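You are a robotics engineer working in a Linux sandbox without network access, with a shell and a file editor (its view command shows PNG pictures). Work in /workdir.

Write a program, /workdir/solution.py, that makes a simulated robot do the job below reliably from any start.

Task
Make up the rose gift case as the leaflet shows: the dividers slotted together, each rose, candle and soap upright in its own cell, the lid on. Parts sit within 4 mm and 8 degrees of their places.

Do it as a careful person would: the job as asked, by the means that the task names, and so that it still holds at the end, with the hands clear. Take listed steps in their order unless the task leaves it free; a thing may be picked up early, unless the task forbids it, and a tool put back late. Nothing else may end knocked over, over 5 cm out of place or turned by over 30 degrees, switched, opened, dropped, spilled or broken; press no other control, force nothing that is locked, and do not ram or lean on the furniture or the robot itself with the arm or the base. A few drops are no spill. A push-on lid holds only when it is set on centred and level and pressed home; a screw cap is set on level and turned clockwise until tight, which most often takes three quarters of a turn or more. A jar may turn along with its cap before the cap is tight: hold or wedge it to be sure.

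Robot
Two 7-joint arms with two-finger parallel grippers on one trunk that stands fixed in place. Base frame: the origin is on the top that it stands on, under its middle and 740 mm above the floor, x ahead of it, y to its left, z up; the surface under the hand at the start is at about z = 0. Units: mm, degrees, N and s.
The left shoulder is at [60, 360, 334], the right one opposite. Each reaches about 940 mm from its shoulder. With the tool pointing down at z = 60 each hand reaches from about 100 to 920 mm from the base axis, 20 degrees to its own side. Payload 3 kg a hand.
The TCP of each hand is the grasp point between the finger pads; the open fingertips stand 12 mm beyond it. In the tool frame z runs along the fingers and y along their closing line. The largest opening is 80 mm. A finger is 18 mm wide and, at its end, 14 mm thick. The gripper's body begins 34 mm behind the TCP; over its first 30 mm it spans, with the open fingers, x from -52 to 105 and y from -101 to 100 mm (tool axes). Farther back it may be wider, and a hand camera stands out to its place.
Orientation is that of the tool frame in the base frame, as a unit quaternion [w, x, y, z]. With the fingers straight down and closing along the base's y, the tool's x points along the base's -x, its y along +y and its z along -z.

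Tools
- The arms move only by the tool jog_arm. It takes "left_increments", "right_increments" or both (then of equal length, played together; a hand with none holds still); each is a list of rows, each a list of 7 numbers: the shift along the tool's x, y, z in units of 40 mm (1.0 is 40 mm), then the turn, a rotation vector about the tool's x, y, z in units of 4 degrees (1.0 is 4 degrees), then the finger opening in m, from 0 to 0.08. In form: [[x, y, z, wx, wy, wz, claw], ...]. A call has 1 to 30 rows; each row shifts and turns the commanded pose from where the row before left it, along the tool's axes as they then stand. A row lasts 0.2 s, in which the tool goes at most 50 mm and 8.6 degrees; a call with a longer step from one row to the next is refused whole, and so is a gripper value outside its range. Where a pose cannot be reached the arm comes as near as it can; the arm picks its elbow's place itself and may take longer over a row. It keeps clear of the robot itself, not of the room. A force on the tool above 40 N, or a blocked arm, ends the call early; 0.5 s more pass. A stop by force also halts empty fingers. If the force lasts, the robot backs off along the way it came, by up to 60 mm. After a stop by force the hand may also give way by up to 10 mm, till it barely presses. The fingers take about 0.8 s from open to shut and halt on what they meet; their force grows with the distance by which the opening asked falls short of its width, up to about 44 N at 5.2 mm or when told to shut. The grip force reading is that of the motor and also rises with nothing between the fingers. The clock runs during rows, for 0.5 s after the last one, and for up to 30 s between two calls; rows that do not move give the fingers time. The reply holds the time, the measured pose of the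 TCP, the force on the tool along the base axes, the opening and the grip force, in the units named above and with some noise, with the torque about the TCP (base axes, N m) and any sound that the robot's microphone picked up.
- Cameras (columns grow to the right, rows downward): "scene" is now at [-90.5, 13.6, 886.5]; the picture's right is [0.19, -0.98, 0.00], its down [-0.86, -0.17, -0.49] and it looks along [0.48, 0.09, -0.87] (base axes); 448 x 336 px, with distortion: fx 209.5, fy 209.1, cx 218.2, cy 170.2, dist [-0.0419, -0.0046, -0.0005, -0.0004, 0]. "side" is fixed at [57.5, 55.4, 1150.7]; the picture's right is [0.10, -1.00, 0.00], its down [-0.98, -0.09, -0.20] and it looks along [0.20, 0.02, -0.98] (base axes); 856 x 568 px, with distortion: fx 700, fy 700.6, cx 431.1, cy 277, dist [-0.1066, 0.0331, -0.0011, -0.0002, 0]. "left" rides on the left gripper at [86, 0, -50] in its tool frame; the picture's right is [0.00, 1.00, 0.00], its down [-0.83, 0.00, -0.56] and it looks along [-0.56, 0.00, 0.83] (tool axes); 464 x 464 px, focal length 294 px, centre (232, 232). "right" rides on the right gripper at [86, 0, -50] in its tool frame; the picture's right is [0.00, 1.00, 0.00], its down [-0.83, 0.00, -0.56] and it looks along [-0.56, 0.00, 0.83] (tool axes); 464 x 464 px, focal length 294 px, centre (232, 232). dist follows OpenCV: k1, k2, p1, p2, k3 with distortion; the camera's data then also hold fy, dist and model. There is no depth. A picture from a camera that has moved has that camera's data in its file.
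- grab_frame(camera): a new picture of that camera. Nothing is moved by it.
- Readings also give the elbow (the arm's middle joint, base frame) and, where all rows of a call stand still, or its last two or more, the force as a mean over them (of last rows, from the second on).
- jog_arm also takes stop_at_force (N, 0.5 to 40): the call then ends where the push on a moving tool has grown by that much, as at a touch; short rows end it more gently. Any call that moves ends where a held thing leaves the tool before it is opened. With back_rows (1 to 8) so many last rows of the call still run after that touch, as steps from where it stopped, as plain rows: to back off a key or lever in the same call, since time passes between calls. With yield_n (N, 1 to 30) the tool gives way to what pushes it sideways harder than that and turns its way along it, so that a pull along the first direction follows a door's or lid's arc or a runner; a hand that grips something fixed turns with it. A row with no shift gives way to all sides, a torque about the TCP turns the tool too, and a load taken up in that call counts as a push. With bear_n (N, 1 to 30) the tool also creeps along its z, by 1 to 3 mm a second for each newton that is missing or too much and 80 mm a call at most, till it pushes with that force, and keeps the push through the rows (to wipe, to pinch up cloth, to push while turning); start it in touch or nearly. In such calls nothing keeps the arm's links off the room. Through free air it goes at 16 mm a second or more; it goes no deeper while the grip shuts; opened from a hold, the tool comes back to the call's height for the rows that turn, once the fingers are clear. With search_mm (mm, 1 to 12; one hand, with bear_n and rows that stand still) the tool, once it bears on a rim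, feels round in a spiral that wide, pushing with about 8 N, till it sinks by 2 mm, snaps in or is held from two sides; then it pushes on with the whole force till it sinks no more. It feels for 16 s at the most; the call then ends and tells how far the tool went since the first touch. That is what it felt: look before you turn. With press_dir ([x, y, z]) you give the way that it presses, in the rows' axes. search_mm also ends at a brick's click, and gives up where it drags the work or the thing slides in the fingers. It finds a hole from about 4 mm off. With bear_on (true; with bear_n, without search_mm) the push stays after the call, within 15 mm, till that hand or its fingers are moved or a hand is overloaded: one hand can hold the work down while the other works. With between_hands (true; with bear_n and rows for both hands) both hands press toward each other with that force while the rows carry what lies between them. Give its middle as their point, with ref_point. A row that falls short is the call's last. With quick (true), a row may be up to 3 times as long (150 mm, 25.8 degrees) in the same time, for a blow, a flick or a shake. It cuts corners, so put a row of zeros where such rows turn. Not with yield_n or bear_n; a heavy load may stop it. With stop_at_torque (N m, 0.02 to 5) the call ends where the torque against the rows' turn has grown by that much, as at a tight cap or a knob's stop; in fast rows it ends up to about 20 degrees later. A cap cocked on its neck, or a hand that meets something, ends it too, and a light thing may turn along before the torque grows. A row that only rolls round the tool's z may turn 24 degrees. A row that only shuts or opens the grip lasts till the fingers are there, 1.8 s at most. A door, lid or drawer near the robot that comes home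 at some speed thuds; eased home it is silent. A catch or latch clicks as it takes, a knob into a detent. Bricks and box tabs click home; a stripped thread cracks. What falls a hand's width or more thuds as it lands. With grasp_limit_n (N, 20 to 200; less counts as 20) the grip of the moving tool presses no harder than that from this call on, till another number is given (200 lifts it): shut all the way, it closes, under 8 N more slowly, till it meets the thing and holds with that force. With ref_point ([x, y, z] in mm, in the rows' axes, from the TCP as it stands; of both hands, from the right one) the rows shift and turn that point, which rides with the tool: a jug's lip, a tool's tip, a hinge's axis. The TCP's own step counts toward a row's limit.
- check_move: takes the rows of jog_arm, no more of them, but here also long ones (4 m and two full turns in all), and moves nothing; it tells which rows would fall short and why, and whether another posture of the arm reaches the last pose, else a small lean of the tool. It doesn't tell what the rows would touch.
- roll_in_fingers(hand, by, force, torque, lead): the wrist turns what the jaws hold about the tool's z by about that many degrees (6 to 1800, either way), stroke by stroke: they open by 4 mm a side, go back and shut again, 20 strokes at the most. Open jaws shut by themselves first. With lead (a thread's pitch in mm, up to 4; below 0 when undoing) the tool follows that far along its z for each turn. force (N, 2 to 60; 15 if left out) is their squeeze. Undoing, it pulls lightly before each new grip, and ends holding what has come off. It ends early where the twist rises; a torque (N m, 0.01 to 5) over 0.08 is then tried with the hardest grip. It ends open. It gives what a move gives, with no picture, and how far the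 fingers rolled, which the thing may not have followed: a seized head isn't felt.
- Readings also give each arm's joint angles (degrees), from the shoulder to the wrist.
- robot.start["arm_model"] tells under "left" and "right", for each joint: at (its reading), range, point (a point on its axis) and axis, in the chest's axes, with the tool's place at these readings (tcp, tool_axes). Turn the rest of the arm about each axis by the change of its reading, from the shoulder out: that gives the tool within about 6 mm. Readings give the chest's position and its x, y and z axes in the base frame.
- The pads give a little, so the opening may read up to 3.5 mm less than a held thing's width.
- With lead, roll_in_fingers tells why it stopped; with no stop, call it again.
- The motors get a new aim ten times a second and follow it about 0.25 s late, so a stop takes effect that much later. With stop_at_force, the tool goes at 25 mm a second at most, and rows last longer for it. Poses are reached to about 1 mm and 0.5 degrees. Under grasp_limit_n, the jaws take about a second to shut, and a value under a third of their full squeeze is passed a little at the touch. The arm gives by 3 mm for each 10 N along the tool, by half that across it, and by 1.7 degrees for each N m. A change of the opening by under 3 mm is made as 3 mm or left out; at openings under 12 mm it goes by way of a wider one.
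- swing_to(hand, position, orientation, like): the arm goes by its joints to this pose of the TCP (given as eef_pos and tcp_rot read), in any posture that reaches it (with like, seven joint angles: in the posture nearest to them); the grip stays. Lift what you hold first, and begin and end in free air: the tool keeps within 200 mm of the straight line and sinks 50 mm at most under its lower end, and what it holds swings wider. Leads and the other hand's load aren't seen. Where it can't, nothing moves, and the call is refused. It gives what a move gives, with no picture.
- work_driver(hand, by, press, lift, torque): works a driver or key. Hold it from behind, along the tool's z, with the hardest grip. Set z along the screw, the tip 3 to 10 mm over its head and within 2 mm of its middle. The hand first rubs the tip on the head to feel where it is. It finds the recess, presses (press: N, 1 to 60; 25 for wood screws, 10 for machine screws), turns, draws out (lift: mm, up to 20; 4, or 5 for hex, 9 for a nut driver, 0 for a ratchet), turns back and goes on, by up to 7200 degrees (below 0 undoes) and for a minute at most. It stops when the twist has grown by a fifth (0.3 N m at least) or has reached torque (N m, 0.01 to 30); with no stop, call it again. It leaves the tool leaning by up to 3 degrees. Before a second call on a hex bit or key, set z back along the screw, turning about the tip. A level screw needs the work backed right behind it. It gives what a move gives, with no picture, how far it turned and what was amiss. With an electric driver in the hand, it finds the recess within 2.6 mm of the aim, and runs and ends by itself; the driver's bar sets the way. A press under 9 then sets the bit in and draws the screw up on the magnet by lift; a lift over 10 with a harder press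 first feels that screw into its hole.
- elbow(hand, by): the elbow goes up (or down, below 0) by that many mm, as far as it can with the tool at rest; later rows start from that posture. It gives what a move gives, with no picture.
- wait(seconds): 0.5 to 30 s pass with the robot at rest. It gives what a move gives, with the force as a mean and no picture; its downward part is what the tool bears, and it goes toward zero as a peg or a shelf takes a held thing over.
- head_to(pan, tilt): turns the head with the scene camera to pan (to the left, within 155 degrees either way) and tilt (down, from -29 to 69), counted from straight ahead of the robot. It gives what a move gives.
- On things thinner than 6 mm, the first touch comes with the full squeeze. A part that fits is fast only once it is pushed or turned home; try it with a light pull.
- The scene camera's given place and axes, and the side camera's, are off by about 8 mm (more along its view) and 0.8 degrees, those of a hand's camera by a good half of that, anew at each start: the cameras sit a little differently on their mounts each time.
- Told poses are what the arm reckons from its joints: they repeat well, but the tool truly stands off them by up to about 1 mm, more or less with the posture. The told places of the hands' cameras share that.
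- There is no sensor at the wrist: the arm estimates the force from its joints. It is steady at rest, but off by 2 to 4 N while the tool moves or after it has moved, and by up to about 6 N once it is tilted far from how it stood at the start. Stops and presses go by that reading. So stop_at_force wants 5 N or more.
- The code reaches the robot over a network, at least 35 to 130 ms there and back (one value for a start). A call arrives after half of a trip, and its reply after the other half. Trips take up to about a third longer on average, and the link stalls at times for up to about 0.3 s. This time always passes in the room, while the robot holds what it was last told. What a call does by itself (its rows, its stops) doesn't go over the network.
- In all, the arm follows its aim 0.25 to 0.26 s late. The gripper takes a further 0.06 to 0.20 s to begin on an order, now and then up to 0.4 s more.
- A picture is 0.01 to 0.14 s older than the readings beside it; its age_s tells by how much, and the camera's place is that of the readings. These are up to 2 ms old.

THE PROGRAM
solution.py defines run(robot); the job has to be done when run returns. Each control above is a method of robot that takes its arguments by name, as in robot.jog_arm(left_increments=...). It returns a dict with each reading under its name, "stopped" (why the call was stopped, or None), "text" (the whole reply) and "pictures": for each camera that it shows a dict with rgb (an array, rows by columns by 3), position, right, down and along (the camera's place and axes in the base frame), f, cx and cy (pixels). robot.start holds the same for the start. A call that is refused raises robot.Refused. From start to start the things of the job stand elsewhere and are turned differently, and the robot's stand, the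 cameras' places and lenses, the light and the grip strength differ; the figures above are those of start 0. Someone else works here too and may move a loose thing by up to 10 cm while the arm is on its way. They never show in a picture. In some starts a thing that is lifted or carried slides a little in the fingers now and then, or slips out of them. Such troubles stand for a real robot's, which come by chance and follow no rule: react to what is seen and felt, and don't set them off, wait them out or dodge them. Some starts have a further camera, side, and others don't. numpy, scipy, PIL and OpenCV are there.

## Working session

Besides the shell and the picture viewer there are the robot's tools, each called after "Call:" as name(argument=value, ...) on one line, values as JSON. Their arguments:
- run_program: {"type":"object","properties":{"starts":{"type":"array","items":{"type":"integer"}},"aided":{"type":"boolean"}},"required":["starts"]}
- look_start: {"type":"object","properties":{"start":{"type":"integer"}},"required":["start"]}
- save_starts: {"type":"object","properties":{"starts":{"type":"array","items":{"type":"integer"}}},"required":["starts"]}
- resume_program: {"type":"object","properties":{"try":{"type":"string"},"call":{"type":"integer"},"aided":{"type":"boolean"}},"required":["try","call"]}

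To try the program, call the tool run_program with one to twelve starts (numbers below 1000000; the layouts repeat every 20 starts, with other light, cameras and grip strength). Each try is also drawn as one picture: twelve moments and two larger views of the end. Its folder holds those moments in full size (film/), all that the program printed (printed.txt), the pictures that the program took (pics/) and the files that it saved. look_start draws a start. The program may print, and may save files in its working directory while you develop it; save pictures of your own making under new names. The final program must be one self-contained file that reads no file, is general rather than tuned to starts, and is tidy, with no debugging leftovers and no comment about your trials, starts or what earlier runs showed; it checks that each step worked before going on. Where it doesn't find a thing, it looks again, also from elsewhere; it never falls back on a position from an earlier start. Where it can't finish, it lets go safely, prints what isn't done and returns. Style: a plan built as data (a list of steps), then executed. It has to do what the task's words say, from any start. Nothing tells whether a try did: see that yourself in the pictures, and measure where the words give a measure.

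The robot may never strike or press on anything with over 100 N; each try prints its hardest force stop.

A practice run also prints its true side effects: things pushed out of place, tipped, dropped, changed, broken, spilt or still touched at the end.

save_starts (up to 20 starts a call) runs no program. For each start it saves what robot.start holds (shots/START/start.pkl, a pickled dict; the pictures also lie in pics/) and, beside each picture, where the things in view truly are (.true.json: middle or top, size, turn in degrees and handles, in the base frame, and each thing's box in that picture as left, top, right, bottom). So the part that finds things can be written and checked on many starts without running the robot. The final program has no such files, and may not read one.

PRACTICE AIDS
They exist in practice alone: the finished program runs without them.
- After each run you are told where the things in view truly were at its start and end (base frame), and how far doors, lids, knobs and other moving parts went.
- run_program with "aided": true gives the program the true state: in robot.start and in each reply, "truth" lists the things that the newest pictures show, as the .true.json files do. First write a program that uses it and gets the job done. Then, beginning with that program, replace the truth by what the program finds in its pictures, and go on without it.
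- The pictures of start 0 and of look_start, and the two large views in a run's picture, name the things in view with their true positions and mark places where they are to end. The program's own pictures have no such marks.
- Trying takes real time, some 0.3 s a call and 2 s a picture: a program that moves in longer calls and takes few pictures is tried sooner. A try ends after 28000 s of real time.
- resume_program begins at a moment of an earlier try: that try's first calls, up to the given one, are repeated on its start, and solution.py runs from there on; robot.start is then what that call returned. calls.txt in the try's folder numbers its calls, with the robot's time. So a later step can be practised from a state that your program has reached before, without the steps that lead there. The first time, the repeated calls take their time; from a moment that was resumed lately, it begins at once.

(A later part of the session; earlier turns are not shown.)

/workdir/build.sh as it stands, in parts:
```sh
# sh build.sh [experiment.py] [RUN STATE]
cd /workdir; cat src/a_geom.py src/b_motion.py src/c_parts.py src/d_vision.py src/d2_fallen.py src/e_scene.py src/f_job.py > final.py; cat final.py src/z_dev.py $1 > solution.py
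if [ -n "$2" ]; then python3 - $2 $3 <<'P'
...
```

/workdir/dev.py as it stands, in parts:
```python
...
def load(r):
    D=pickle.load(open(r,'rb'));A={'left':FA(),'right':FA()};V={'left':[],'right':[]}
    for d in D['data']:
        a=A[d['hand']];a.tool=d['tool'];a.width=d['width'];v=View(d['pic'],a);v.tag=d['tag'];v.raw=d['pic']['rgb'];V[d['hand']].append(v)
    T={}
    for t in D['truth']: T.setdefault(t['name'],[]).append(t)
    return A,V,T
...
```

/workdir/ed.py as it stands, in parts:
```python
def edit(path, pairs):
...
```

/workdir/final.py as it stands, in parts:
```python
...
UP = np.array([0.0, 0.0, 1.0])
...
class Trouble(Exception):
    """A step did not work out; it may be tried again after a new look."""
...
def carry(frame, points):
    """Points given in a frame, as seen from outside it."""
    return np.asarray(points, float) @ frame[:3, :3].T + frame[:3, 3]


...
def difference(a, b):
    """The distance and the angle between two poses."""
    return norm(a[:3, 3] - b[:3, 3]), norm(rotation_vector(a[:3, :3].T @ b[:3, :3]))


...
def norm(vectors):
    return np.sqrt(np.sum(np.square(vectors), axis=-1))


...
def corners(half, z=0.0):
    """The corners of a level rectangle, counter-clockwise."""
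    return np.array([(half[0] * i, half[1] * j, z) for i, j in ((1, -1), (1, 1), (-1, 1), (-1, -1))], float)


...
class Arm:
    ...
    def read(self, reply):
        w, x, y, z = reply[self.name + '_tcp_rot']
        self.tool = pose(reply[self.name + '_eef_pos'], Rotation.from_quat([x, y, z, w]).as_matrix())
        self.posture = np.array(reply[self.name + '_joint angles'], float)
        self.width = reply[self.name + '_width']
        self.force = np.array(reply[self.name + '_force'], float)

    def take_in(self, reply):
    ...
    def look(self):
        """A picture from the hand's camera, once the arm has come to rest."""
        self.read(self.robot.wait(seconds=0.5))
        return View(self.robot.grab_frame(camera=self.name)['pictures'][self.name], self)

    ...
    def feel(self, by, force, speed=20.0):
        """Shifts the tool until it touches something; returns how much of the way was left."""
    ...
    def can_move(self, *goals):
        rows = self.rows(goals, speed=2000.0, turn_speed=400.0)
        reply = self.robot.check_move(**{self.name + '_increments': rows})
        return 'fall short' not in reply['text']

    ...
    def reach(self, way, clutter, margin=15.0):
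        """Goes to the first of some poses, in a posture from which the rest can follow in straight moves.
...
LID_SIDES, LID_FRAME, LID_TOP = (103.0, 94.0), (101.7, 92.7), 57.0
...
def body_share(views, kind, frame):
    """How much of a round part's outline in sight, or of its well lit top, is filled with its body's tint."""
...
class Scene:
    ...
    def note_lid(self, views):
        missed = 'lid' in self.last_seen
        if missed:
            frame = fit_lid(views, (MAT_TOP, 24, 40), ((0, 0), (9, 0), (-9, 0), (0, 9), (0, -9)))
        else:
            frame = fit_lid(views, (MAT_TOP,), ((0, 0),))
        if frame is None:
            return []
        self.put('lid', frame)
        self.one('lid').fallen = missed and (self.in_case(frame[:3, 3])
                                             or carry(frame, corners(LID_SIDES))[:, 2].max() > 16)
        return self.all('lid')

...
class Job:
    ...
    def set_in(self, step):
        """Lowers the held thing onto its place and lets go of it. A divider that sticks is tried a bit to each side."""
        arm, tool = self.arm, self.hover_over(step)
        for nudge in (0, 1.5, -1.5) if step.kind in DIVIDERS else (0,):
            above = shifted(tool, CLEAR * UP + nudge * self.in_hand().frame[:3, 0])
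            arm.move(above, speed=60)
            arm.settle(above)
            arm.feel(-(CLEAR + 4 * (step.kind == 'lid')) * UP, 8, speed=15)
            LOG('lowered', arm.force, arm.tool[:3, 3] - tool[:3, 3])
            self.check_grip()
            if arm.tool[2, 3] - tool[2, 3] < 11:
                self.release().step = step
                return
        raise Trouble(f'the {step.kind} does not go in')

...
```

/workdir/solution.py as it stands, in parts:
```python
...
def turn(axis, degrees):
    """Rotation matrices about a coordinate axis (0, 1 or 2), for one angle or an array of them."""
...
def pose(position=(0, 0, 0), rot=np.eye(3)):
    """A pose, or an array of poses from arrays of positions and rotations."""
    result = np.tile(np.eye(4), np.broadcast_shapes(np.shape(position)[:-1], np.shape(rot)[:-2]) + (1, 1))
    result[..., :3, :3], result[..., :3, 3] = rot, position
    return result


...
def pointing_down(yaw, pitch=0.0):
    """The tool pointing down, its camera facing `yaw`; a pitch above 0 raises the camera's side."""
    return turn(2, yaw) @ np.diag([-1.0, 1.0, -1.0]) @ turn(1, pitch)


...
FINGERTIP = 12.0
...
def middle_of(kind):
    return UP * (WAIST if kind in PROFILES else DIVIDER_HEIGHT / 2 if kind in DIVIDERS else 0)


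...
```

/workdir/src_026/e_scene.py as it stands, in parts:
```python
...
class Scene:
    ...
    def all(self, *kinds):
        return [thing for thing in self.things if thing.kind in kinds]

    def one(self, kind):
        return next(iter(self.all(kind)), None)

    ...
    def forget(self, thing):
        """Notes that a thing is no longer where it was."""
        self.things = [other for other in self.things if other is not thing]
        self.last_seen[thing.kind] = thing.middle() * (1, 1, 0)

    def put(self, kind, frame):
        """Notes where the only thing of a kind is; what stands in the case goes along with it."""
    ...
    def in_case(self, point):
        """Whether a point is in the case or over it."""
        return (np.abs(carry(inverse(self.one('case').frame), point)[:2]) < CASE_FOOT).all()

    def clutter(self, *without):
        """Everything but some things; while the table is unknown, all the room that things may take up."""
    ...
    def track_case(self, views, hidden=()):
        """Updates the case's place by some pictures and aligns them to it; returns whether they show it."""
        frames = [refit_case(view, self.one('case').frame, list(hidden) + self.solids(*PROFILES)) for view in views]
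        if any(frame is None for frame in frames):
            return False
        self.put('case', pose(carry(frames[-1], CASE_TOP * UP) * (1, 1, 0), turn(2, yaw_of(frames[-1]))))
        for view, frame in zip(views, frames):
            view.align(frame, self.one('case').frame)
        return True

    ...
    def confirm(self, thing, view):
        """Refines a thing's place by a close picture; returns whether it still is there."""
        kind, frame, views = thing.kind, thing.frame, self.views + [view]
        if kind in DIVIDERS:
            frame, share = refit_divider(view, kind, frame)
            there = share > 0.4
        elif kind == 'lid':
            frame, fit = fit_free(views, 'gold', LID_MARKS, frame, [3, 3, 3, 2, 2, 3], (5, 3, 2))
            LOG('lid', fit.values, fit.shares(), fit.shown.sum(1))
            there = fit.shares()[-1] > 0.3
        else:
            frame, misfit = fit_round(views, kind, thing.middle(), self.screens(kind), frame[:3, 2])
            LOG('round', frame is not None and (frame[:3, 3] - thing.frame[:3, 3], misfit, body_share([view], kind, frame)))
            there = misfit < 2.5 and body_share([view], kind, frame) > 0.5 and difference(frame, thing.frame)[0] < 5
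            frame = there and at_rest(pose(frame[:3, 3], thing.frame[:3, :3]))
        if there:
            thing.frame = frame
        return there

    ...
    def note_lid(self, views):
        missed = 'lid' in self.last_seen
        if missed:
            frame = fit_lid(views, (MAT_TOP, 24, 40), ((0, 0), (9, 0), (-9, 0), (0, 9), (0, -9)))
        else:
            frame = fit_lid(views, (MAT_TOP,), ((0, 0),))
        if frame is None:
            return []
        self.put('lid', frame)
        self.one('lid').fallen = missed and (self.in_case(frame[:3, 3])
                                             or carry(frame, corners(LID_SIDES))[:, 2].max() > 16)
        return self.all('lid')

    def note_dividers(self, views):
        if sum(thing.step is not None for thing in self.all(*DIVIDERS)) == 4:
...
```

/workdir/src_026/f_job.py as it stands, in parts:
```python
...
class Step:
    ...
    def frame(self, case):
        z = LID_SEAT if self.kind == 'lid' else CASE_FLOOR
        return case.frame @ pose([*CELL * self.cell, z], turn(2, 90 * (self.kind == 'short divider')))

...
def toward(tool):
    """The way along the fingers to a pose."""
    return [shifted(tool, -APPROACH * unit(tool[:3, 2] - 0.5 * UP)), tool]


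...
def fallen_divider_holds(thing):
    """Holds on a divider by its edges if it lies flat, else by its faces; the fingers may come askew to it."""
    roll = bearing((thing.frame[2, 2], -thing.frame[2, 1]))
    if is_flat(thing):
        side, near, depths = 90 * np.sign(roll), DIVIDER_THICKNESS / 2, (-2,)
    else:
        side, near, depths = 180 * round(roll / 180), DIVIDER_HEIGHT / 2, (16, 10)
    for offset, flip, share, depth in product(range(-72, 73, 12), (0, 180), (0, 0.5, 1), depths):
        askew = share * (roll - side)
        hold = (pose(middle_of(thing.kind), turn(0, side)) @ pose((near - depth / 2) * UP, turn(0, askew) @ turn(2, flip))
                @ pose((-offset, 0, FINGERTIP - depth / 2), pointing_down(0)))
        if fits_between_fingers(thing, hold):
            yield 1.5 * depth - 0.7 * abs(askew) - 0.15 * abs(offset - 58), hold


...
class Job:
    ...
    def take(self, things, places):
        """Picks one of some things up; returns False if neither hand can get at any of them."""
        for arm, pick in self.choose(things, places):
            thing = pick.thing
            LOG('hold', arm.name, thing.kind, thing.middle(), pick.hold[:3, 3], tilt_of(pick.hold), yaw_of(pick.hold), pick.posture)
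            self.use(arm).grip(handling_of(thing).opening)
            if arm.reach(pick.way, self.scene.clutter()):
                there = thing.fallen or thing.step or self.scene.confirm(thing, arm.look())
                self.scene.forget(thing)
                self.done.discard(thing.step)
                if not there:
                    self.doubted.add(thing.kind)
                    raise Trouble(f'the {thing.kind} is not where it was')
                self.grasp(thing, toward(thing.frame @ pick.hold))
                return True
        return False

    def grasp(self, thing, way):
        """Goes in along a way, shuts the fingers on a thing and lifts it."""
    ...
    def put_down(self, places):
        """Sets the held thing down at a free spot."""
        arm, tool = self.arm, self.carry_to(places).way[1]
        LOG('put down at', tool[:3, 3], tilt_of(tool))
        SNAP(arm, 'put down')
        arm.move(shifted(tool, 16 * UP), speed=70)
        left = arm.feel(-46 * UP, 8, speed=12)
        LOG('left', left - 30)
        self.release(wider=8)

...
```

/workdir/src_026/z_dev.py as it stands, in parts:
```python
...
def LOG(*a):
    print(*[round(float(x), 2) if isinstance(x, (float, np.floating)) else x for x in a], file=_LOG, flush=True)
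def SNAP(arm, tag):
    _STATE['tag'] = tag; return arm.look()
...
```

```bash
cd /workdir && sed -n 331,600p src/d_vision.py; cat src/d2_fallen.py
```

```text
    return chart.best_places(rate, np.arange(-20, 21, 2))[0]


def spot_lid(views, z):
    """Where the lid about is, by its gold frame and knob, if it stands at that height."""
    chart = Chart(3.0)
    ridges, _ = chart.lay(views, lambda view: cv2.blur(view.gold, (3, 3)) - cv2.blur(view.gold, (15, 15)), z + LID_TOP)
    gold, _ = chart.lay(views, lambda view: view.mask('gold'), z + KNOB_TOP - 5)
    knob = chart.mean_over(gold, sheet_points((6, 6), 0, 3))
    frame = ring_points(LID_FRAME, 0, 2)
    rating, place = chart.best_places(lambda rot: chart.mean_over(ridges.clip(-10, 20), frame @ rot.T) / 15 + knob,
                                      np.arange(0, 180, 3))[0]
    return rating, shifted(place, z * UP)


def fit_lid(views, heights, tilts):
    """The frame of the lid, if some pictures show it near one of some heights and tilts; else None."""
    guesses = []
    for rating, rough in (spot_lid(views, z) for z in heights):
        if rating > 0.9 and all(view.shows(rough[:3, 3])[0] for view in views[:2]):
            guesses += [frame @ about(LID_TOP * UP, small_pose([0, 0, 0, *tilt, 0]))
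                        for frame in both_ways(rough) for tilt in tilts]
    if not guesses:
        return None
    frame, fit = best_fit([fit_free(views, 'gold', LID_MARKS, guess, [10, 10, 6, 5, 5, 10], (11, 7, 4, 3, 2))
                           for guess in guesses])
    LOG('lid', frame[:3, 3], tilt_of(frame), fit.met.sum(), fit.shown.sum())
    return frame if fit.met.sum() > max(0.5 * fit.shown.sum(), 150) else None


def edge_marks(half):
    """The marks along a divider's top edge, up to some distance from its middle."""
    return make_marks(line_points((-half, 0, DIVIDER_HEIGHT), (half, 0, DIVIDER_HEIGHT), 2),
                      (1, 0, 0), (0, 1, 0), DIVIDER_THICKNESS)


def spot_edges(views, z, hidden):
    """The rough frames of what may be dividers that stand at a height, by their bright top edges."""
    def ridges(view):
        crests = cv2.morphologyEx(np.log(view.blue + 10), cv2.MORPH_TOPHAT, np.ones((9, 9), np.uint8))
        return cv2.blur(np.minimum(crests, 0.5) * view.clear_of(hidden), (3, 3))

    chart, line = Chart(3.0, high=(600.0, 800.0)), line_points((-84, 0, 0), (84, 0, 0), 1)
    layer, _ = chart.lay(views, ridges, z + DIVIDER_HEIGHT)
    places = chart.best_places(lambda rot: chart.mean_over(layer, line @ rot.T), np.arange(0, 180, 3), count=12)
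    return [shifted(frame, z * UP) for rating, frame in places if rating > 0.12]


def measure_divider(views, frame):
    """The divider whose top edge runs near a frame's x axis, if two pictures show all of it; else None."""
    frame = fit_free(views, 'blue', edge_marks(60), frame, [0.1, 10, 2, 0.01, 0.01, 5], (7, 4, 3))[0]
    frame, marks, lit = pose([*frame[:2, 3], ground_near(frame[2, 3])], turn(2, yaw_of(frame))), edge_marks(140), []
    for view in views:
        own, fit = fit_level([view], edge_marks(60), frame, [0.1, 3, 1], (4, 2))
        if fit.met.mean() > 0.7:
            fit = fit_level([view], marks, own, [0.1, 0.3, 0.1], (2,))[1]
            lit.append(fit.met[0] - 0.5 * fit.shown[0])
    if len(lit) < 2:
        return None
    rating, kind, middle = max((np.mean(lit, 0)[np.abs(marks[:, 0] - middle) < half].sum(), kind, middle)
                               for kind, half in DIVIDERS.items() for middle in np.arange(-49.5, 50))
    return Thing(kind, frame @ pose((middle, 0, 0))) if 0.33 < rating / DIVIDERS[kind] else None


def near_end_shift(view, kind, frame, reach):
    """How far a divider that is seen edge on lies shifted along its length, or None if its end doesn't show."""
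    eye = carry(inverse(frame), view.eye)
    end = np.sign(eye[0])
    outline_points = DIVIDER_END + (DIVIDERS[kind], 0)
    along, up = outline_points[np.argmax((outline_points[:, 0] - end * eye[0]) / (eye[2] - outline_points[:, 1]))]
    shifts, window = np.arange(-reach, reach, 0.2), 7
    points = np.array([[(end * (along + shift), across, up) for shift in shifts] for across in (0, -3, 3)])
    pixels = view.project(carry(frame, points))
    middle, left, right = np.where(sample(view.free, pixels) > 0.99, sample(view.gold, pixels), np.nan)
    drops = [np.convolve(line, np.repeat([-1, 1], window) / window, 'valid')
             for line in (middle, (middle - np.maximum(left, right)).clip(0))]
    drops = np.nan_to_num(np.minimum(*drops))
    return end * (shifts[drops.argmax() + window] - 0.1) if drops.max() > 8 else None


def refit_divider(view, kind, frame):
    """The frame of a standing divider that is seen edge on, and the share of its edge that was found."""
    frame, fit = fit_level([view], edge_marks(DIVIDERS[kind] - 4), frame, [0.1, 4, 2], (14, 8, 4, 3))
    shift = near_end_shift(view, kind, frame, 18)
    LOG('divider', fit.values, fit.met.sum(), fit.shown.sum(), shift)
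    return frame @ pose((shift or 0, 0, 0)), fit.shares()[0]


def fit_sunk_divider(views, kind, seat, hidden):
    """The frame of a divider in or on its grooves, or None. Either of its ends may be stuck on the rim."""
    half, guesses = DIVIDERS[kind], []
    for lifts in ((0, 0), (10, 10), (25, 25), (25, 0), (0, 25)):
        guesses.append(seat @ pose(np.mean(lifts) * UP, turn(1, np.degrees((lifts[0] - lifts[1]) / (2 * half)))))
    frame, fit = best_fit([fit_free(views, 'blue', edge_marks(half - 8), guess, [0.1, 2, 6, 0.1, 4, 1], (6, 3, 2),
                                    hidden) for guess in guesses])
    LOG('sunk', (inverse(seat) @ frame)[:3, 3], rotation_vector((inverse(seat) @ frame)[:3, :3]), fit.shares(), fit.shown.sum(1))
    return frame if fit.shares().min() > 0.45 else None


# ---------------------------------------------------------------- fitting round parts

def spread_directions(count):
    heights = 1 - (np.arange(count) + 0.5) * 2 / count
    return turn(2, np.arange(count) * 137.508)[:, :, 0] * np.sqrt(1 - heights ** 2)[:, None] + heights[:, None] * UP


AXES = np.vstack([UP, spread_directions(900)])
STANDING_FIRST = 0.08 * (AXES[:, 2] < 1) + 0.15 * (AXES[:, 2] < -0.2)


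def standing_along(axis, middle):
    """The frame of a round part with that axis and that middle."""
    rot = Rotation.align_vectors([axis], [UP])[0].as_matrix()
    return pose(middle - WAIST * axis, rot)


def outline(view, kind, middle, hidden=()):
    """Planes through the camera that touch a round part near a place: rows of a normal and an offset."""
    sight = middle - view.eye
    across = standing_along(unit(sight), middle)[:3, :2].T
    rays, radii = turn(2, np.arange(0, 360, 6))[:, :2, 0], np.arange(0, 42, 0.4)
    pixels = view.project(middle + radii[:, None] * (rays @ across)[:, None])
    inside = sample(view.mask(*TINTS_OF[kind]), pixels)
    banded = sample(view.mask(*FOOT_TINTS[kind]), pixels)
    last = np.cumsum((inside + 2.5 * banded)[:, :-12] - 0.5, 1).argmax(1)
    others = view.mask(*{'red', 'purple', 'green'} - set(TINTS_OF[kind]))
    clear = sample(view.clear_of(hidden) * (1 - others), pixels) > 0.7
    each = np.arange(len(rays))
    good = (last > 15) & (last < len(radii) - 14) & clear[each, last] & clear[each, last + 7]
    good &= inside[each, last + 7] < 0.5
    extents = np.where(good, (radii[last] + 0.2) * (rays @ rays.T), -np.inf)
    farthest = extents.argmax(1)
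    sure = (good & np.roll(good, 1) & np.roll(good, -1))[farthest] & (np.sum(rays * rays[farthest], 1) > 0.75)
    normals = unit(rays[sure] @ across * norm(sight) - extents.max(1)[sure, None] * unit(sight))
    return np.c_[normals, normals @ view.eye]


def overhang(kind, cosines, above=0.0):
    """How far a round part, above some height, reaches from its middle at these cosines to its axis."""
    heights, radii = PROFILES[kind].T
    cosines = np.clip(cosines, -1, 1)[..., None]
    return ((np.maximum(heights, above) - WAIST) * cosines + radii * np.sqrt(1 - cosines ** 2)).max(-1)


def body_share(views, kind, frame):
    """How much of a round part's outline in sight, or of its well lit top, is filled with its body's tint."""
    points, shares = Thing(kind, frame).points(), []
    for part in (points, points[points[:, 2] > points[:, 2].max() - 9]):
        areas = [view.covered([part], 0) * view.free for view in views]
        filled = sum((area * view.mask(*BODY_TINTS[kind])).sum() for area, view in zip(areas, views))
        shares.append(filled / max(np.sum(areas), 1))
    return max(shares)


def side_share(views, kind, frame, z):
    """How much of a round part's side shows its body's tint at a height, or 0.5 if none of it is in sight."""
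    shares = [0.5]
    normals = circle_points(1, 0, 24) @ frame[:3, :3].T
    points = carry(frame, z * UP) + normals * np.interp(z, *PROFILES[kind].T)
    for view in views:
        facing = view.shows(points) & (np.sum(unit(view.eye - points) * normals, 1) > 0.35)
        shares += list(sample(view.mask(*BODY_TINTS[kind]), view.project(points))[facing])
    return np.mean(shares)


def fit_round(views, kind, middle, hidden, axis=None):
    """The frame of a round part near a place on the table or a mat, and its misfit in mm. Its axis may be known."""
    axes, bias = (AXES, STANDING_FIRST) if axis is None else (np.array([axis]), 0)
    shaded = 9.0 * bool(FOOT_TINTS[kind])  # so much of its foot may be missed
    frame, misfit = None, np.inf
    for _ in range(2):
        planes = np.vstack([outline(view, kind, middle, hidden) for view in views])
        count = len(planes)
        if count < 20:
            return None, np.inf
        planes = np.vstack([planes] + [(0, 0, -1, 0)] * 6)
        normals, room = planes[:, :3], planes[:, 3] - planes[:, :3] @ middle
        most = overhang(kind, axes @ normals.T)
        least = overhang(kind, axes @ normals.T, above=shaded)
        least[:, count:] = most[:, count:]
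        most[:, count:] += MAT_TOP
        likeliest = np.where(np.arange(len(planes)) < count, most - 0.2 * (most - least), np.nan)
        shifts = np.zeros((len(axes), 3))
        for step in range(7):
            spans = room - shifts @ normals.T
            errors = spans - np.clip(spans, least, most)
            errors += 0.35 * np.nan_to_num(spans - errors - likeliest)
            weights = 1 / (1 + errors ** 2 * (step > 0))
            weighted = weights[..., None] * normals
            shifts += np.linalg.solve(weighted.transpose(0, 2, 1) @ normals + 0.02 * np.eye(3),
                                      np.einsum('anj,an->aj', weighted, errors)[..., None])[..., 0]
        costs = bias - np.log(weights).mean(1)
        rated = []
        for k in distinct(axes, costs):
            frame = standing_along(axes[k], middle + shifts[k])
            banded = side_share(views, kind, frame, 8) - side_share(views, kind, frame, 28)
            rated.append((costs[k] + 0.3 * banded * bool(FOOT_TINTS[kind]), k))
        best = min(rated)[1]
        middle = middle + shifts[best]
        frame, misfit = standing_along(axes[best], middle), np.percentile(np.abs(errors[best]), 75)
    return frame, misfit


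def distinct(axes, costs, count=4):
    """The cheapest axes that lie well apart."""
    costs, found = costs.copy(), []
    while len(found) < count and np.isfinite(costs).any():
        found.append(costs.argmin())
        costs[axes @ axes[found[-1]] > 0.8] = np.inf
    return found


RINGS = {  # seen from above: the outline's height, radius and raggedness, the weight of rings within, the least rating
    'candle': (38.5, 19.3, 0.6, 0, 0.6), 'soap': (27, 21.2, 1.0, 0, 0.5),
    'red rose': (32, 19.4, 1.2, 0, 0.5), 'white rose': (32, 19.8, 1.2, 0.6, 0.29)}


def fit_in_cell(view, kind, place):
    """The frame of a round part that stands upright near a place, by a picture from about above; or None."""
    z, radius, ragged, within, least = RINGS[kind]
    steps = np.arange(-80, 81) * 0.4
    grid = np.stack(np.meshgrid(steps, steps, z), -1)[:, :, 0]
    pixels, radii = view.project(carry(place, grid)), norm(grid[..., :2])
    tinted = cv2.GaussianBlur(sample(view.mask(*BODY_TINTS[kind]), pixels), (0, 0), 3)
    image = np.log(sample(view.rgb, pixels) + 8) if 'white' in BODY_TINTS[kind] else tinted[..., None]
    slopes = edge_field(image)
    rim, inner = np.exp(-0.5 * ((radii - radius) / ragged) ** 2), ((radii > 3) & (radii < 17)) / (radii + 1)
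    rings = ((1 - within) * rim / rim.sum() + within * inner / inner.sum()) * np.exp(
        2j * np.arctan2(grid[..., 1], grid[..., 0]))
    rating = sum(cv2.filter2D(part(slopes), -1, part(rings)) for part in (np.real, np.imag)) * (radii < 12)
    best = np.unravel_index(rating.argmax(), rating.shape)
    filled = tinted[norm(grid - grid[best]) < 15].mean()
    LOG('in cell', kind, grid[best][:2], rating[best], filled)
    return place @ pose(grid[best] * (1, 1, 0)) if rating[best] > least and filled > 0.6 else None


def spot_rounds(views, kind, hidden, room):
    """The rough middles of the round parts of about a kind's tint that some views show past some solids."""
    chart = Chart(3.0, (90.0, room[0, 1] + 30), room[1, :2] - 30)
    disc = np.vstack([circle_points(radius, 0, 12) for radius in (3, 7, 11, 14)])
    layer, _ = chart.lay(views, lambda view: view.mask(*TINTS_OF[kind]), WAIST + 10, hidden)
    rating = chart.mean_over(layer, disc) - 0.7 * chart.mean_over(layer, circle_points(36, 0, 40))
    return [frame[:3, 3] + (WAIST + 6) * UP
            for value, frame in chart.best_places(lambda _: rating, [0], count=7, apart=32) if value > 0.4]


def pale_kind(views, middle, hidden):
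    """Whether a pale part is a candle, smooth with a gold band, or the white rose, creased with a green foot."""
    creases, foot = [0.0], 0.0
    for view in views:
        near = view.covered([middle + 30 * spread_directions(60)], 0) * view.clear_of(hidden) > 0
        light = np.log(view.blue + 10)
        pale = cv2.erode(view.mask('white', 'wax'), np.ones((5, 5), np.uint8)) > 0
        creases += list(np.abs(light - cv2.GaussianBlur(light, (0, 0), 1.5))[near & pale])
        foot += (view.mask('green') - view.mask('gold'))[near].sum() / max(near.sum(), 1) / len(views)
    return 'white rose' if np.median(creases) + 0.2 * foot > 0.02 else 'candle'


# ---------------------------------------------------------------- finding a part that has fallen

class Clues:
    """What some pictures show of a kind of part past some solids: its tints, and the edges beside them."""

    def __init__(self, views, kind, hidden):
        self.views, self.images = views, []
        for view in views:
            field = edge_field(np.log(view.rgb + 8), 0.05)
            body, foot = view.mask(*BODY_TINTS[kind]), view.mask(*FOOT_TINTS[kind])
            field *= cv2.dilate(body + foot, np.ones((5, 5), np.uint8))
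            layers = np.dstack([field.real, field.imag, body, foot, np.ones_like(body)])
            self.images.append(np.float32(layers * view.clear_of(hidden)[..., None]))

    def at(self, lines):
        """How much an edge runs along some lines, and the body's and the foot's tint there.

        `lines(view)` gives rows of points, their directions, and how well that view ought to show them."""
        total = due = 0
        for view, image in zip(self.views, self.images):
            points, directions, weights = lines(view)
            pixels = view.project(points)
            across = unit(view.project(points + directions) - pixels) @ [1j, -1]
            values = sample(image, pixels)
            values[..., 1] = ((values[..., 0] - 1j * values[..., 1]) * across ** 2).real
            total, due = total + weights * values[..., 1:], due + weights
        return total[..., :3] / np.maximum(total[..., 3:], 0.7 * np.maximum(due, 0.5))

    def rate(self, pattern, frames):
        """How well a pattern agrees with the pictures in each of some frames."""
        ratings = []
        for some in np.array_split(frames, len(frames) // 2000 + 1):
            found = self.at(lambda view: lines_of(pattern, some, view.eye))
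            ratings.append((found * pattern.reshape(-1, *pattern.shape[-2:])[0, :, 6:]).sum((1, 2)))
        return np.concatenate(ratings)

    def climb(self, pattern, frame, spread):
        """The best frame near some frame, with its rating; `spread` is the size of the first steps."""
        random, middle = np.random.default_rng(0), pattern[..., :3].reshape(-1, 3).mean(0) * UP
        for scale in np.geomspace(1, 0.1, 10):
            steps = random.normal(0, scale, (150, 6)) * spread * (random.random((150, 6)) < 0.5)
            turns = Rotation.from_rotvec(steps[:, 3:], degrees=True).as_matrix()
            frames = np.vstack([[frame], frame @ about(middle, pose(steps[:, :3], turns))])
            ratings = self.rate(pattern, frames)
            frame = frames[ratings.argmax()]
        return ratings.max(), frame


def lines_of(pattern, frames, eye):
    """A pattern's points and directions in some frames, and how well an eye sees each of them.

    A round part has a pattern for each angle of view. Of a divider, what faces away or is seen edge on is hidden."""
    rots = frames[:, :3, :3]
    eyes = np.einsum('nij,ni->nj', rots, eye - frames[:, :3, 3])
    if pattern.ndim == 3:
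        sights, weights = unit(eyes - WAIST * UP), 1
        rots = rots @ turn(2, bearing(sights.T))
        pattern = pattern[np.round(np.arccos(sights[:, 2]) / np.pi * (len(pattern) - 1)).astype(int)]
    else:
        sights = unit(eyes - DIVIDER_HEIGHT / 2 * UP)[:, None, 1:]
        sides = np.sign(pattern[:, 1:3] - (0, DIVIDER_HEIGHT / 2))
        weights = np.where(sides[:, 0] == 0, 3 * sights[..., 0] ** 2, 4 * (sights * sides).max(-1) - 0.5)
        weights = np.float32(weights.clip(0, 1))[..., None]
    rots = rots.transpose(0, 2, 1)
    return pattern[..., :3] @ rots + frames[:, None, :3, 3], pattern[..., 3:6] @ rots, weights


def traits(xs, ys, zs, along=UP, edge=0.0, body=0.0, foot=0.0):
    """Rows of a pattern: a grid of points, the direction of an edge there, and what each clue counts for in all."""
    points = np.array(list(product(xs, ys, zs)), float)
    return np.c_[points, np.tile([*along, *np.divide([edge, body, foot], len(points))], (len(points), 1))]


def divider_pattern(kind):
    half, faces, lengthwise = DIVIDERS[kind], np.array([-0.5, 0.5]) * DIVIDER_THICKNESS, (1, 0, 0)
    slots, slotted, whole = ((CELL[0], (16, 21), (5, 10)) if kind == 'long divider' else (CELL[1], (5, 10), (16, 21)))
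    slots = np.add.outer([-slots / 2, slots / 2], faces).ravel()
    return np.vstack([
        traits(np.linspace(5 - half, half - 5, 10), faces, (0, DIVIDER_HEIGHT), lengthwise, edge=0.6),
        traits((-half - 6, half + 6), faces, (0, DIVIDER_HEIGHT), lengthwise, edge=-0.15),
        traits((-half, half), (0,), (6, 13, 20), edge=0.2),
        traits(slots, (0,), slotted, edge=0.2), traits(slots, (0,), whole, edge=-0.1),
        traits((10 - half, -60, -45, -10, 10, 45, 60, half - 10), (0,), (13,), lengthwise, edge=-0.15, body=0.2)])


def straight_edges(view):
    """The long straight edges in a picture, each as the lines of sight to its two ends."""
    gray = np.uint8(np.clip(80 * np.log(view.rgb + 8).mean(2) - 200, 0, 255))
    ends = np.reshape(cv2.createLineSegmentDetector().detect(gray)[0], (-1, 2, 2))
    ends = ends[norm(ends[:, 0] - ends[:, 1]) > 30]
    return np.insert((ends - view.centre) / view.focal, 2, 1, axis=2) @ view.camera[:3, :3].T


def low_lines(clues, count=30):
    """Frames whose x axes lie along the straight edges, low and about level, that several pictures agree on."""
    lines = []
    for (first, sights), (second, others) in permutations([(view, straight_edges(view)) for view in clues.views], 2):
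        normals = np.cross(others[:, 0], others[:, 1])
        depths = normals @ (second.eye - first.eye) / (sights @ normals.T + 1e-9)
        lines.append((first.eye + depths[..., None] * sights[:, :, None]).transpose(0, 2, 1, 3).reshape(-1, 2, 3))
    lines = np.vstack(lines)
    spans = lines[:, 1] - lines[:, 0]
    lines = lines[(np.abs(lines[..., 2] - 35) < 38).all(1) & (np.abs(unit(spans)[:, 2]) < 0.45) & (norm(spans) < 195)]
    if not len(lines):
        raise Trouble('no straight edge is to be seen')
    middles, along, frames = lines.mean(1), unit(lines[:, 1] - lines[:, 0]), []
    points = np.linspace(lines[:, 0], lines[:, 1], 10, axis=1)
    ratings = clues.at(lambda _: (points, along[:, None], 1))[..., 0].mean(1)
    while not frames or len(frames) < count and ratings.max() > 0.4:
        k = ratings.argmax()
        across = unit(np.cross(UP, along[k]))
        frames.append(pose(middles[k], np.c_[along[k], across, np.cross(along[k], across)]))
        ratings[(norm(np.cross(lines - middles[k], along[k])).max(1) < 3) & (norm(middles - middles[k]) < 90)] = 0
    return frames


def spot_fallen_divider(views, kind, hidden):
    """The rating and the frame of what is most like a divider that may stand, lean or lie anyhow."""
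    clues, pattern, guesses = Clues(views, kind, hidden), divider_pattern(kind), []
    around = np.array([pose((shift, 0, 0), turn(0, roll)) @ pose(-z * UP)
                       for shift, roll, z in product(range(-78, 80, 4), range(0, 360, 10), (0, DIVIDER_HEIGHT))])
    for line in low_lines(clues):
        frames = line @ around
        frames = frames[(frames @ (*middle_of(kind), 1))[:, 2] > -2]
        ratings = clues.rate(pattern, frames)
        guesses.append((ratings.max(), frames[ratings.argmax()]))
    turned = about(middle_of(kind), pose(rot=turn(0, np.array([0, 180]))))
    return top_rated([clues.climb(pattern, frame, [2, 1.5, 1.5, 5, 1, 1])
                      for _, guess in top_rated(guesses)[:6] for frame in guess @ turned])[0]


def top_rated(pairs):
    return sorted(pairs, key=lambda pair: -pair[0])


def round_pattern(kind, angle, count=32):
    """A round part as it shows to an eye on the side of its x axis, at an angle to its z axis."""
    points = np.vstack([circle_points(radius, z, 48) for z, radius in PROFILES[kind]])
    seen = (points - WAIST * UP) @ turn(1, angle)
    flat = np.float32(seen[:, :2] / (220 - seen[:, 2:]))
    hull = np.pad(cv2.convexHull(flat, returnPoints=False).ravel(), (0, 1), 'wrap')
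    run = np.r_[0, np.cumsum(norm(np.diff(flat[hull], axis=0)))]
    line = np.array([np.interp(np.linspace(0, run[-1], 3 * count), run, each) for each in points[hull].T]).T
    edge = np.c_[line[1::3], unit(line[2::3] - line[::3]), np.tile([0.8 / count, 0, 0], (count, 1))]
    inside = np.c_[0.7 * line[::6] + 0.3 * WAIST * UP, np.tile([*UP, 0, 0.4 / count, 0.4 / count], (count // 2, 1))]
    band = (9, 13) if kind == 'candle' else (3, 8)
    return np.vstack([edge, inside, traits((np.interp(band[1], *PROFILES[kind].T),), (-6, 0, 6), band, foot=0.25),
                      traits((18,), (-8, 0, 8), (24, 32), foot=-0.25)])


def spot_fallen_round(views, kind, layers, hidden):
    """The rating and the frame of what is most like a round part with its middle in one of some layers of points."""
    clues, found = Clues(views, kind, hidden), []
    pattern = np.array([round_pattern(kind, angle) for angle in range(0, 181, 4)])
    for tilt, places in product((0, 30, 85, 180), layers):
        rots = turn(2, np.arange(0, 360, 30 if 0 < tilt < 180 else 360)) @ turn(0, tilt)
        frames = (pose(places[:, None], rots) @ pose(-WAIST * UP)).reshape(-1, 4, 4)
        found.append(clues.climb(pattern, frames[clues.rate(pattern, frames).argmax()], [2.5, 2.5, 2.5, 9, 9, 0]))
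    rating, frame = top_rated(found)[0]

    def misfit(way_up):
        return min(fit_round(views, kind, carry(way_up, WAIST * UP), hidden, way_up[:3, 2])[1], 9) - 0.08 * way_up[2, 2]

    if not FOOT_TINTS[kind]:  # then only its outline tells its ends apart
        frame = min(frame, frame @ pose(PROFILES[kind][-1, 0] * UP, turn(0, 180)), key=misfit)
    return rating, frame
```

```bash
cd /workdir && sed -n 300,318p src/f_job.py; cat lg.sh; cat t64.py; ls runs | tail -20
```

```text
            return things[:1]
        return [thing for thing in things if urgency(thing) == urgency(things[0])]

    # ---- picking up

    def choose(self, things, places, without=()):
        """Pairs of an arm and a pick from which one of `places(arm, hold)` can be reached, the best first."""
        scene, fitting, ranked = self.scene, [], []
        for thing in things:
            picks = [replace(pick, score=pick.score + 2 * self.jitter()) for pick in picks_of(thing)]
            opening = handling_of(thing).opening
            if thing.fallen and thing.kind in PROFILES:
                picks = scene.clutter(thing, *without, *scene.all('case', *DIVIDERS)).let_through(picks, opening, 2.5)
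            gap = 0.5 if thing.fallen or thing.step else 2.0
            fitting += scene.clutter(thing, *without).let_through(picks, opening, gap)
        clutter = scene.clutter(*without)
        for arm in self.arms:
            fitting.sort(key=lambda pick: 0.06 * abs(arm.swerve(pick.way[1])) - pick.score)
            enough, liking = len(ranked) + 3, 6 * (arm is self.arm) + 4 * self.jitter()
grep -v -e '##' -e '  pic' runs/$1/log.txt | cut -c1-${2:-170}
import pickle,sys,numpy as np
np.set_printoptions(precision=1,suppress=True,linewidth=200)
allr=[]
for run in sys.argv[1:]:
    D=pickle.load(open(f'runs/{run}/data.pkl','rb'))['data']
    T=D[-1]['truth'];c=[t for t in T if t['name']=='gift case'][0]
    a=np.radians(c['yaw']);R=np.array([[np.cos(a),-np.sin(a)],[np.sin(a),np.cos(a)]]);out=[]
    for t in T:
        p=(np.array(t['centre'][:2])-c['centre'][:2])@R
        if t['name'] in('votive candle','round soap','rose bloom'):
            e=p-np.round(p/[61,55])*[61,55];out.append(f"{t['name'][:1]}{t['name'][-1]}{np.hypot(*e):.1f}");allr.append((np.hypot(*e),t['name']))
        elif 'lid' in t['name']: out.append(f"lid{np.hypot(*p):.1f}")
    print(run,' '.join(out))
for n in('votive candle','round soap','rose bloom'):
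    e=np.array([a for a,b in allr if b==n]);print(n,len(e),e.mean(),np.sort(e)[-5:])
021_start0
021_start15
022_start0
022_start15
023_start16
024_start16
025_start19
026_start20
026_start23
026_start24
026_start26
026_start27
026_start28
026_start30
026_start31
026_start32
026_start33
026_start35
026_start37
027_start20
```

```bash
cd /workdir && python3 - <<'P'
exec(open('ed.py').read())
edit('src/f_job.py', [
(("            if arm.reach(pick.way, self.scene.clutter()):\n                there =", "        return False\n\n    def grasp"),
'''            if not arm.reach(pick.way, self.scene.clutter()):
                continue
            if not (thing.fallen or thing.step or self.scene.confirm(thing, arm.look())):
                self.scene.forget(thing)
                self.doubted.add(thing.kind)
                raise Trouble(f'the {thing.kind} is not where it was')
            way = toward(thing.frame @ pick.hold)
            if arm.can_move(*way):
                self.scene.forget(thing)
                self.done.discard(thing.step)
                self.grasp(thing, way)
                return True
'''),
("        left = arm.feel(-46 * UP, 8, speed=12)\n        LOG('left', left - 30)\n", "        arm.feel(-46 * UP, 8, speed=12)\n"),
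])
edit('src/e_scene.py', [
("""            there = misfit < 2.5 and body_share([view], kind, frame) > 0.5 and difference(frame, thing.frame)[0] < 5
""", """            there = (misfit < 2.5 and body_share([view], kind, frame) > 0.5
                     and norm((frame - thing.frame)[:3, 3] * (1, 1, 0.5)) < 5)
"""),
("        missed = 'lid' in self.last_seen\n", "        missed = 'lid' in self.last_seen and all(lid.fallen for lid in self.all('lid'))\n"),
("""        if frame is None:
            return []
        self.put('lid', frame)
        self.one('lid').fallen = missed and (self.in_case(frame[:3, 3])
                                             or carry(frame, corners(LID_SIDES))[:, 2].max() > 16)
""", """        if frame is None:
            return []
        heights = carry(frame, corners(LID_SIDES))[:, 2]
        if heights.mean() < -5:
            return []
        self.put('lid', frame)
        self.one('lid').fallen = missed and (self.in_case(frame[:3, 3]) or heights.max() > 16)
"""),
])
P
grep -h '^lid \[' runs/026*/log.txt | awk '{print}' | grep -v '\] \[' | sed 's/[][]/ /g' | awk '{print $4}' | sort -n | uniq -c | head -40; grep -n 'lid' runs/026_start31/log.txt | cut -c1-160 | head -60
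```

```text
      1 -8.1
      1 -3.8
      1 1.5
      1 2.5
      1 4.2
      2 4.5
      1 4.6
      1 5.
      1 5.2
      1 5.4
      1 5.5
      1 5.6
      3 5.7
      1 5.9
      1 6.1
      1 6.2
      1 6.3
      2 6.4
      4 6.5
      4 6.8
      2 6.9
      2 7.
      1 7.1
      2 7.2
      3 7.3
      4 7.4
      4 7.5
      1 7.6
      3 7.8
      1 7.9
      1 8.
      1 8.1
      1 8.5
      1 12.3
      1 12.8
      1 14.6
      1 20.9
      1 29.6
40:lid [393.8 378.2   6.8] 0.42 726 848
41:[-755.  770.] [('case', 347.0, 11.0, 0.0, 0), ('leaflet', 526.0, 0.0, 0.0, 0), ('lid', 394.0, 378.0, 7.0, 0), ('long divider', 238.0, 334.0, 21.0, 0), ('long
49:lid [393.2 377.2   7. ] 0.06 422 491
50:found [('lid', 393.0, 377.0, 7.0, 0), ('long divider', 238.0, 331.0, 21.0, 0), ('long divider', 199.0, 339.0, 21.0, 0)]
134:hold left lid [393.2 377.2   7. ] [ 0.   0.  71.5] 180.0 45.0 [ 63.7 -42.5 -80.5 162.7 -63.8  47.9  -3.7]
138:lid [ 0.6 -0.8  0.6 -0.1 -0.2  0. ] [0.9 0.9 0.8] [231 245 270]
422:lid [341.5  11.4  -8.1] 9.88 194 362
423:found [('lid', 342.0, 11.0, -8.0, 10), ('red rose', 325.0, -398.0, 28.0, 0), ('red rose', 409.0, -264.0, 28.0, 0), ('red rose', 379.0, -181.0, 28.0, 0), ('s
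449:hold left lid [341.5  11.4  -8.1] [ 0.   0.  71.5] 180.0 -45.0 [ 31.5  11.9  21.6 138.3 -15.4  40.  -46.1]
458:TROUBLE the fingers did not shut on the lid 
472:lid [488.4 375.6   4.5] 1.58 405 604
778:===== lid
831:lid [489.  375.9   4.5] 2.76 640 736
832:found [('lid', 489.0, 376.0, 5.0, 3)]
834:hold left lid [489.  375.9   4.5] [ 0.   0.  71.5] 180.0 90.0 [  2.7   3.2  -5.2 148.3   2.6  31.1  -4. ]
838:lid [-0.1 -0.2  0.7 -0.1  0.  -0. ] [0.8 0.9 0.8] [368 368 312]
863:lid on [-0.8 -0.4  0.1] [0.4 0.  0.1] [0.7 0.6]
```

```bash
cd /workdir && grep -E '^lid \[[^]]*\] [0-9]' runs/026*/log.txt | sed 's/[][]/ /g' | awk '$4<3 || $4>10 {print}'
```

```text
runs/026_start23/log.txt:lid   390.8 -225.9   20.9  4.85 34 479
runs/026_start24/log.txt:lid   296.3 -190.    -3.8  1.87 80 515
runs/026_start26/log.txt:lid   375.4 -130.1    2.5  6.2 28 498
runs/026_start28/log.txt:lid   336.3 -116.5   12.8  4.85 114 378
runs/026_start28/log.txt:lid   347.5 -251.6   14.6  3.6 20 388
runs/026_start31/log.txt:lid  341.5  11.4  -8.1  9.88 194 362
runs/026_start32/log.txt:lid  339.5 -66.4  12.3  0.59 107 385
runs/026_start33/log.txt:lid   303.2 -170.1    1.5  2.64 52 510
runs/026_start37/log.txt:lid   332.5 -152.6   29.6  14.74 39 331
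```

```bash
cd /workdir && python3 - <<'P'
exec(open('ed.py').read())
edit('src/e_scene.py', [
(("        if frame is None:\n            return []\n        heights", "        return self.all('lid')"),
"""        if frame is None or frame[2, 3] < -5 or self.in_case(frame[:3, 3]) and not missed:
            return []
        self.put('lid', frame)
        self.one('lid').fallen = missed and (self.in_case(frame[:3, 3])
                                             or carry(frame, corners(LID_SIDES))[:, 2].max() > 16)
"""),
])
edit('src/b_motion.py', [("        self.force = np.array(reply[self.name + '_force'], float)\n", "")])
edit('src/f_job.py', [("LOG('lowered', arm.force, ", "LOG('lowered', ")])
P
cat > build.sh <<'E'
# sh build.sh [experiment.py] [RUN STATE]
cd /workdir; cat src/a_geom.py src/b_motion.py src/c_parts.py src/d_vision.py src/d2_fallen.py src/e_scene.py src/f_job.py > final.py; cat final.py src/z_dev.py $1 > solution.py
grep -v -E '^\s*(LOG|SNAP)\(' final.py > clean.py
if [ -n "$2" ]; then python3 - $2 $3 <<'P'
import pickle,zlib,base64,sys
d=pickle.load(open(f'runs/{sys.argv[1]}/data.pkl','rb'))['states'][int(sys.argv[2])]
open('solution.py','a').write('\nRESUME=%r\n'%base64.b64encode(zlib.compress(pickle.dumps(d))).decode());print('call',d['call'])
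P
fi
python3 -c "import ast;ast.parse(open('solution.py').read());ast.parse(open('clean.py').read())"
E
sh build.sh
cat > lint.py <<'E'
import ast,re,sys,builtins,symtable
src=open('clean.py').read();tree=ast.parse(src)
words=re.findall(r'[A-Za-z_]\w*',src)
from collections import Counter
c=Counter(words)
defs=set()
for n in ast.walk(tree):
    if isinstance(n,(ast.FunctionDef,ast.ClassDef)): defs.add(n.name)
    if isinstance(n,ast.Name) and isinstance(n.ctx,ast.Store): defs.add(n.id)
    if isinstance(n,ast.Attribute) and isinstance(n.ctx,ast.Store): defs.add(n.attr)
    if isinstance(n,ast.alias): defs.add(n.asname or n.name)
    if isinstance(n,ast.arg): defs.add(n.arg)
print('once:',sorted(d for d in defs if c[d]<2))
loads={n.attr for n in ast.walk(tree) if isinstance(n,ast.Attribute) and isinstance(n.ctx,ast.Load)}
print('attrs never read:',{n.attr for n in ast.walk(tree) if isinstance(n,ast.Attribute) and isinstance(n.ctx,ast.Store)}-loads)
for f in ast.walk(tree):
    if isinstance(f,ast.FunctionDef):
        st={n.id for n in ast.walk(f) if isinstance(n,ast.Name) and isinstance(n.ctx,ast.Store)}|{a.arg for a in f.args.args}
        ld={n.id for n in ast.walk(f) if isinstance(n,ast.Name) and isinstance(n.ctx,ast.Load)}
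        u=st-ld-{'_','self'}
        if u: print('unused in',f.name,u)
top=symtable.symtable(src,'c','exec');g={s.get_name() for s in top.get_symbols() if s.is_assigned() or s.is_imported() or s.is_namespace()}
def walk(t):
    for s in t.get_symbols():
        if s.is_global() and s.is_referenced() and s.get_name() not in g and not hasattr(builtins,s.get_name()): print('undefined',t.get_name(),s.get_name())
    for k in t.get_children(): walk(k)
walk(top)
for i,l in enumerate(src.splitlines(),1):
    if len(l)>120: print('long',i,len(l),l[:80])
print(len(src.splitlines()),'lines')
E
python3 lint.py; python3 --version
```

```text
once: ['__str__']
attrs never read: {'gray'}
unused in lid_holds {'thing'}
unused in ways {'arm'}
long 1917 122         hold = (pose(middle_of(thing.kind), turn(0, side)) @ pose((near - depth 
2494 lines
Python 3.13.15
```

```bash
cd /workdir && python3 - <<'P'
exec(open('ed.py').read())
edit('src/f_job.py', [
("""        hold = (pose(middle_of(thing.kind), turn(0, side)) @ pose((near - depth / 2) * UP, turn(0, askew) @ turn(2, flip))
                @ pose((-offset, 0, FINGERTIP - depth / 2), pointing_down(0)))
""", """        hold = (pose(middle_of(thing.kind), turn(0, side))
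                @ pose((near - depth / 2) * UP, turn(0, askew) @ turn(2, flip))
                @ pose((-offset, 0, FINGERTIP - depth / 2), pointing_down(0)))
""")])
P
sh build.sh; python3 lint.py; cp -r src src_028; tail -5 solution.py
```

```text
once: ['__str__']
attrs never read: {'gray'}
unused in lid_holds {'thing'}
unused in ways {'arm'}
2495 lines
    finally:
        LOG('cpu', time.process_time() - t0)
        for d in _DATA:
            p = dict(d['pic']); p['rgb'] = cv2.imencode('.png', np.asarray(p['rgb']))[1]; d['pic'] = p
        pickle.dump(dict(data=_DATA, states=_STATES, start={k: v for k, v in spy.start.items() if k != 'pictures'}), open('data.pkl', 'wb'))
```

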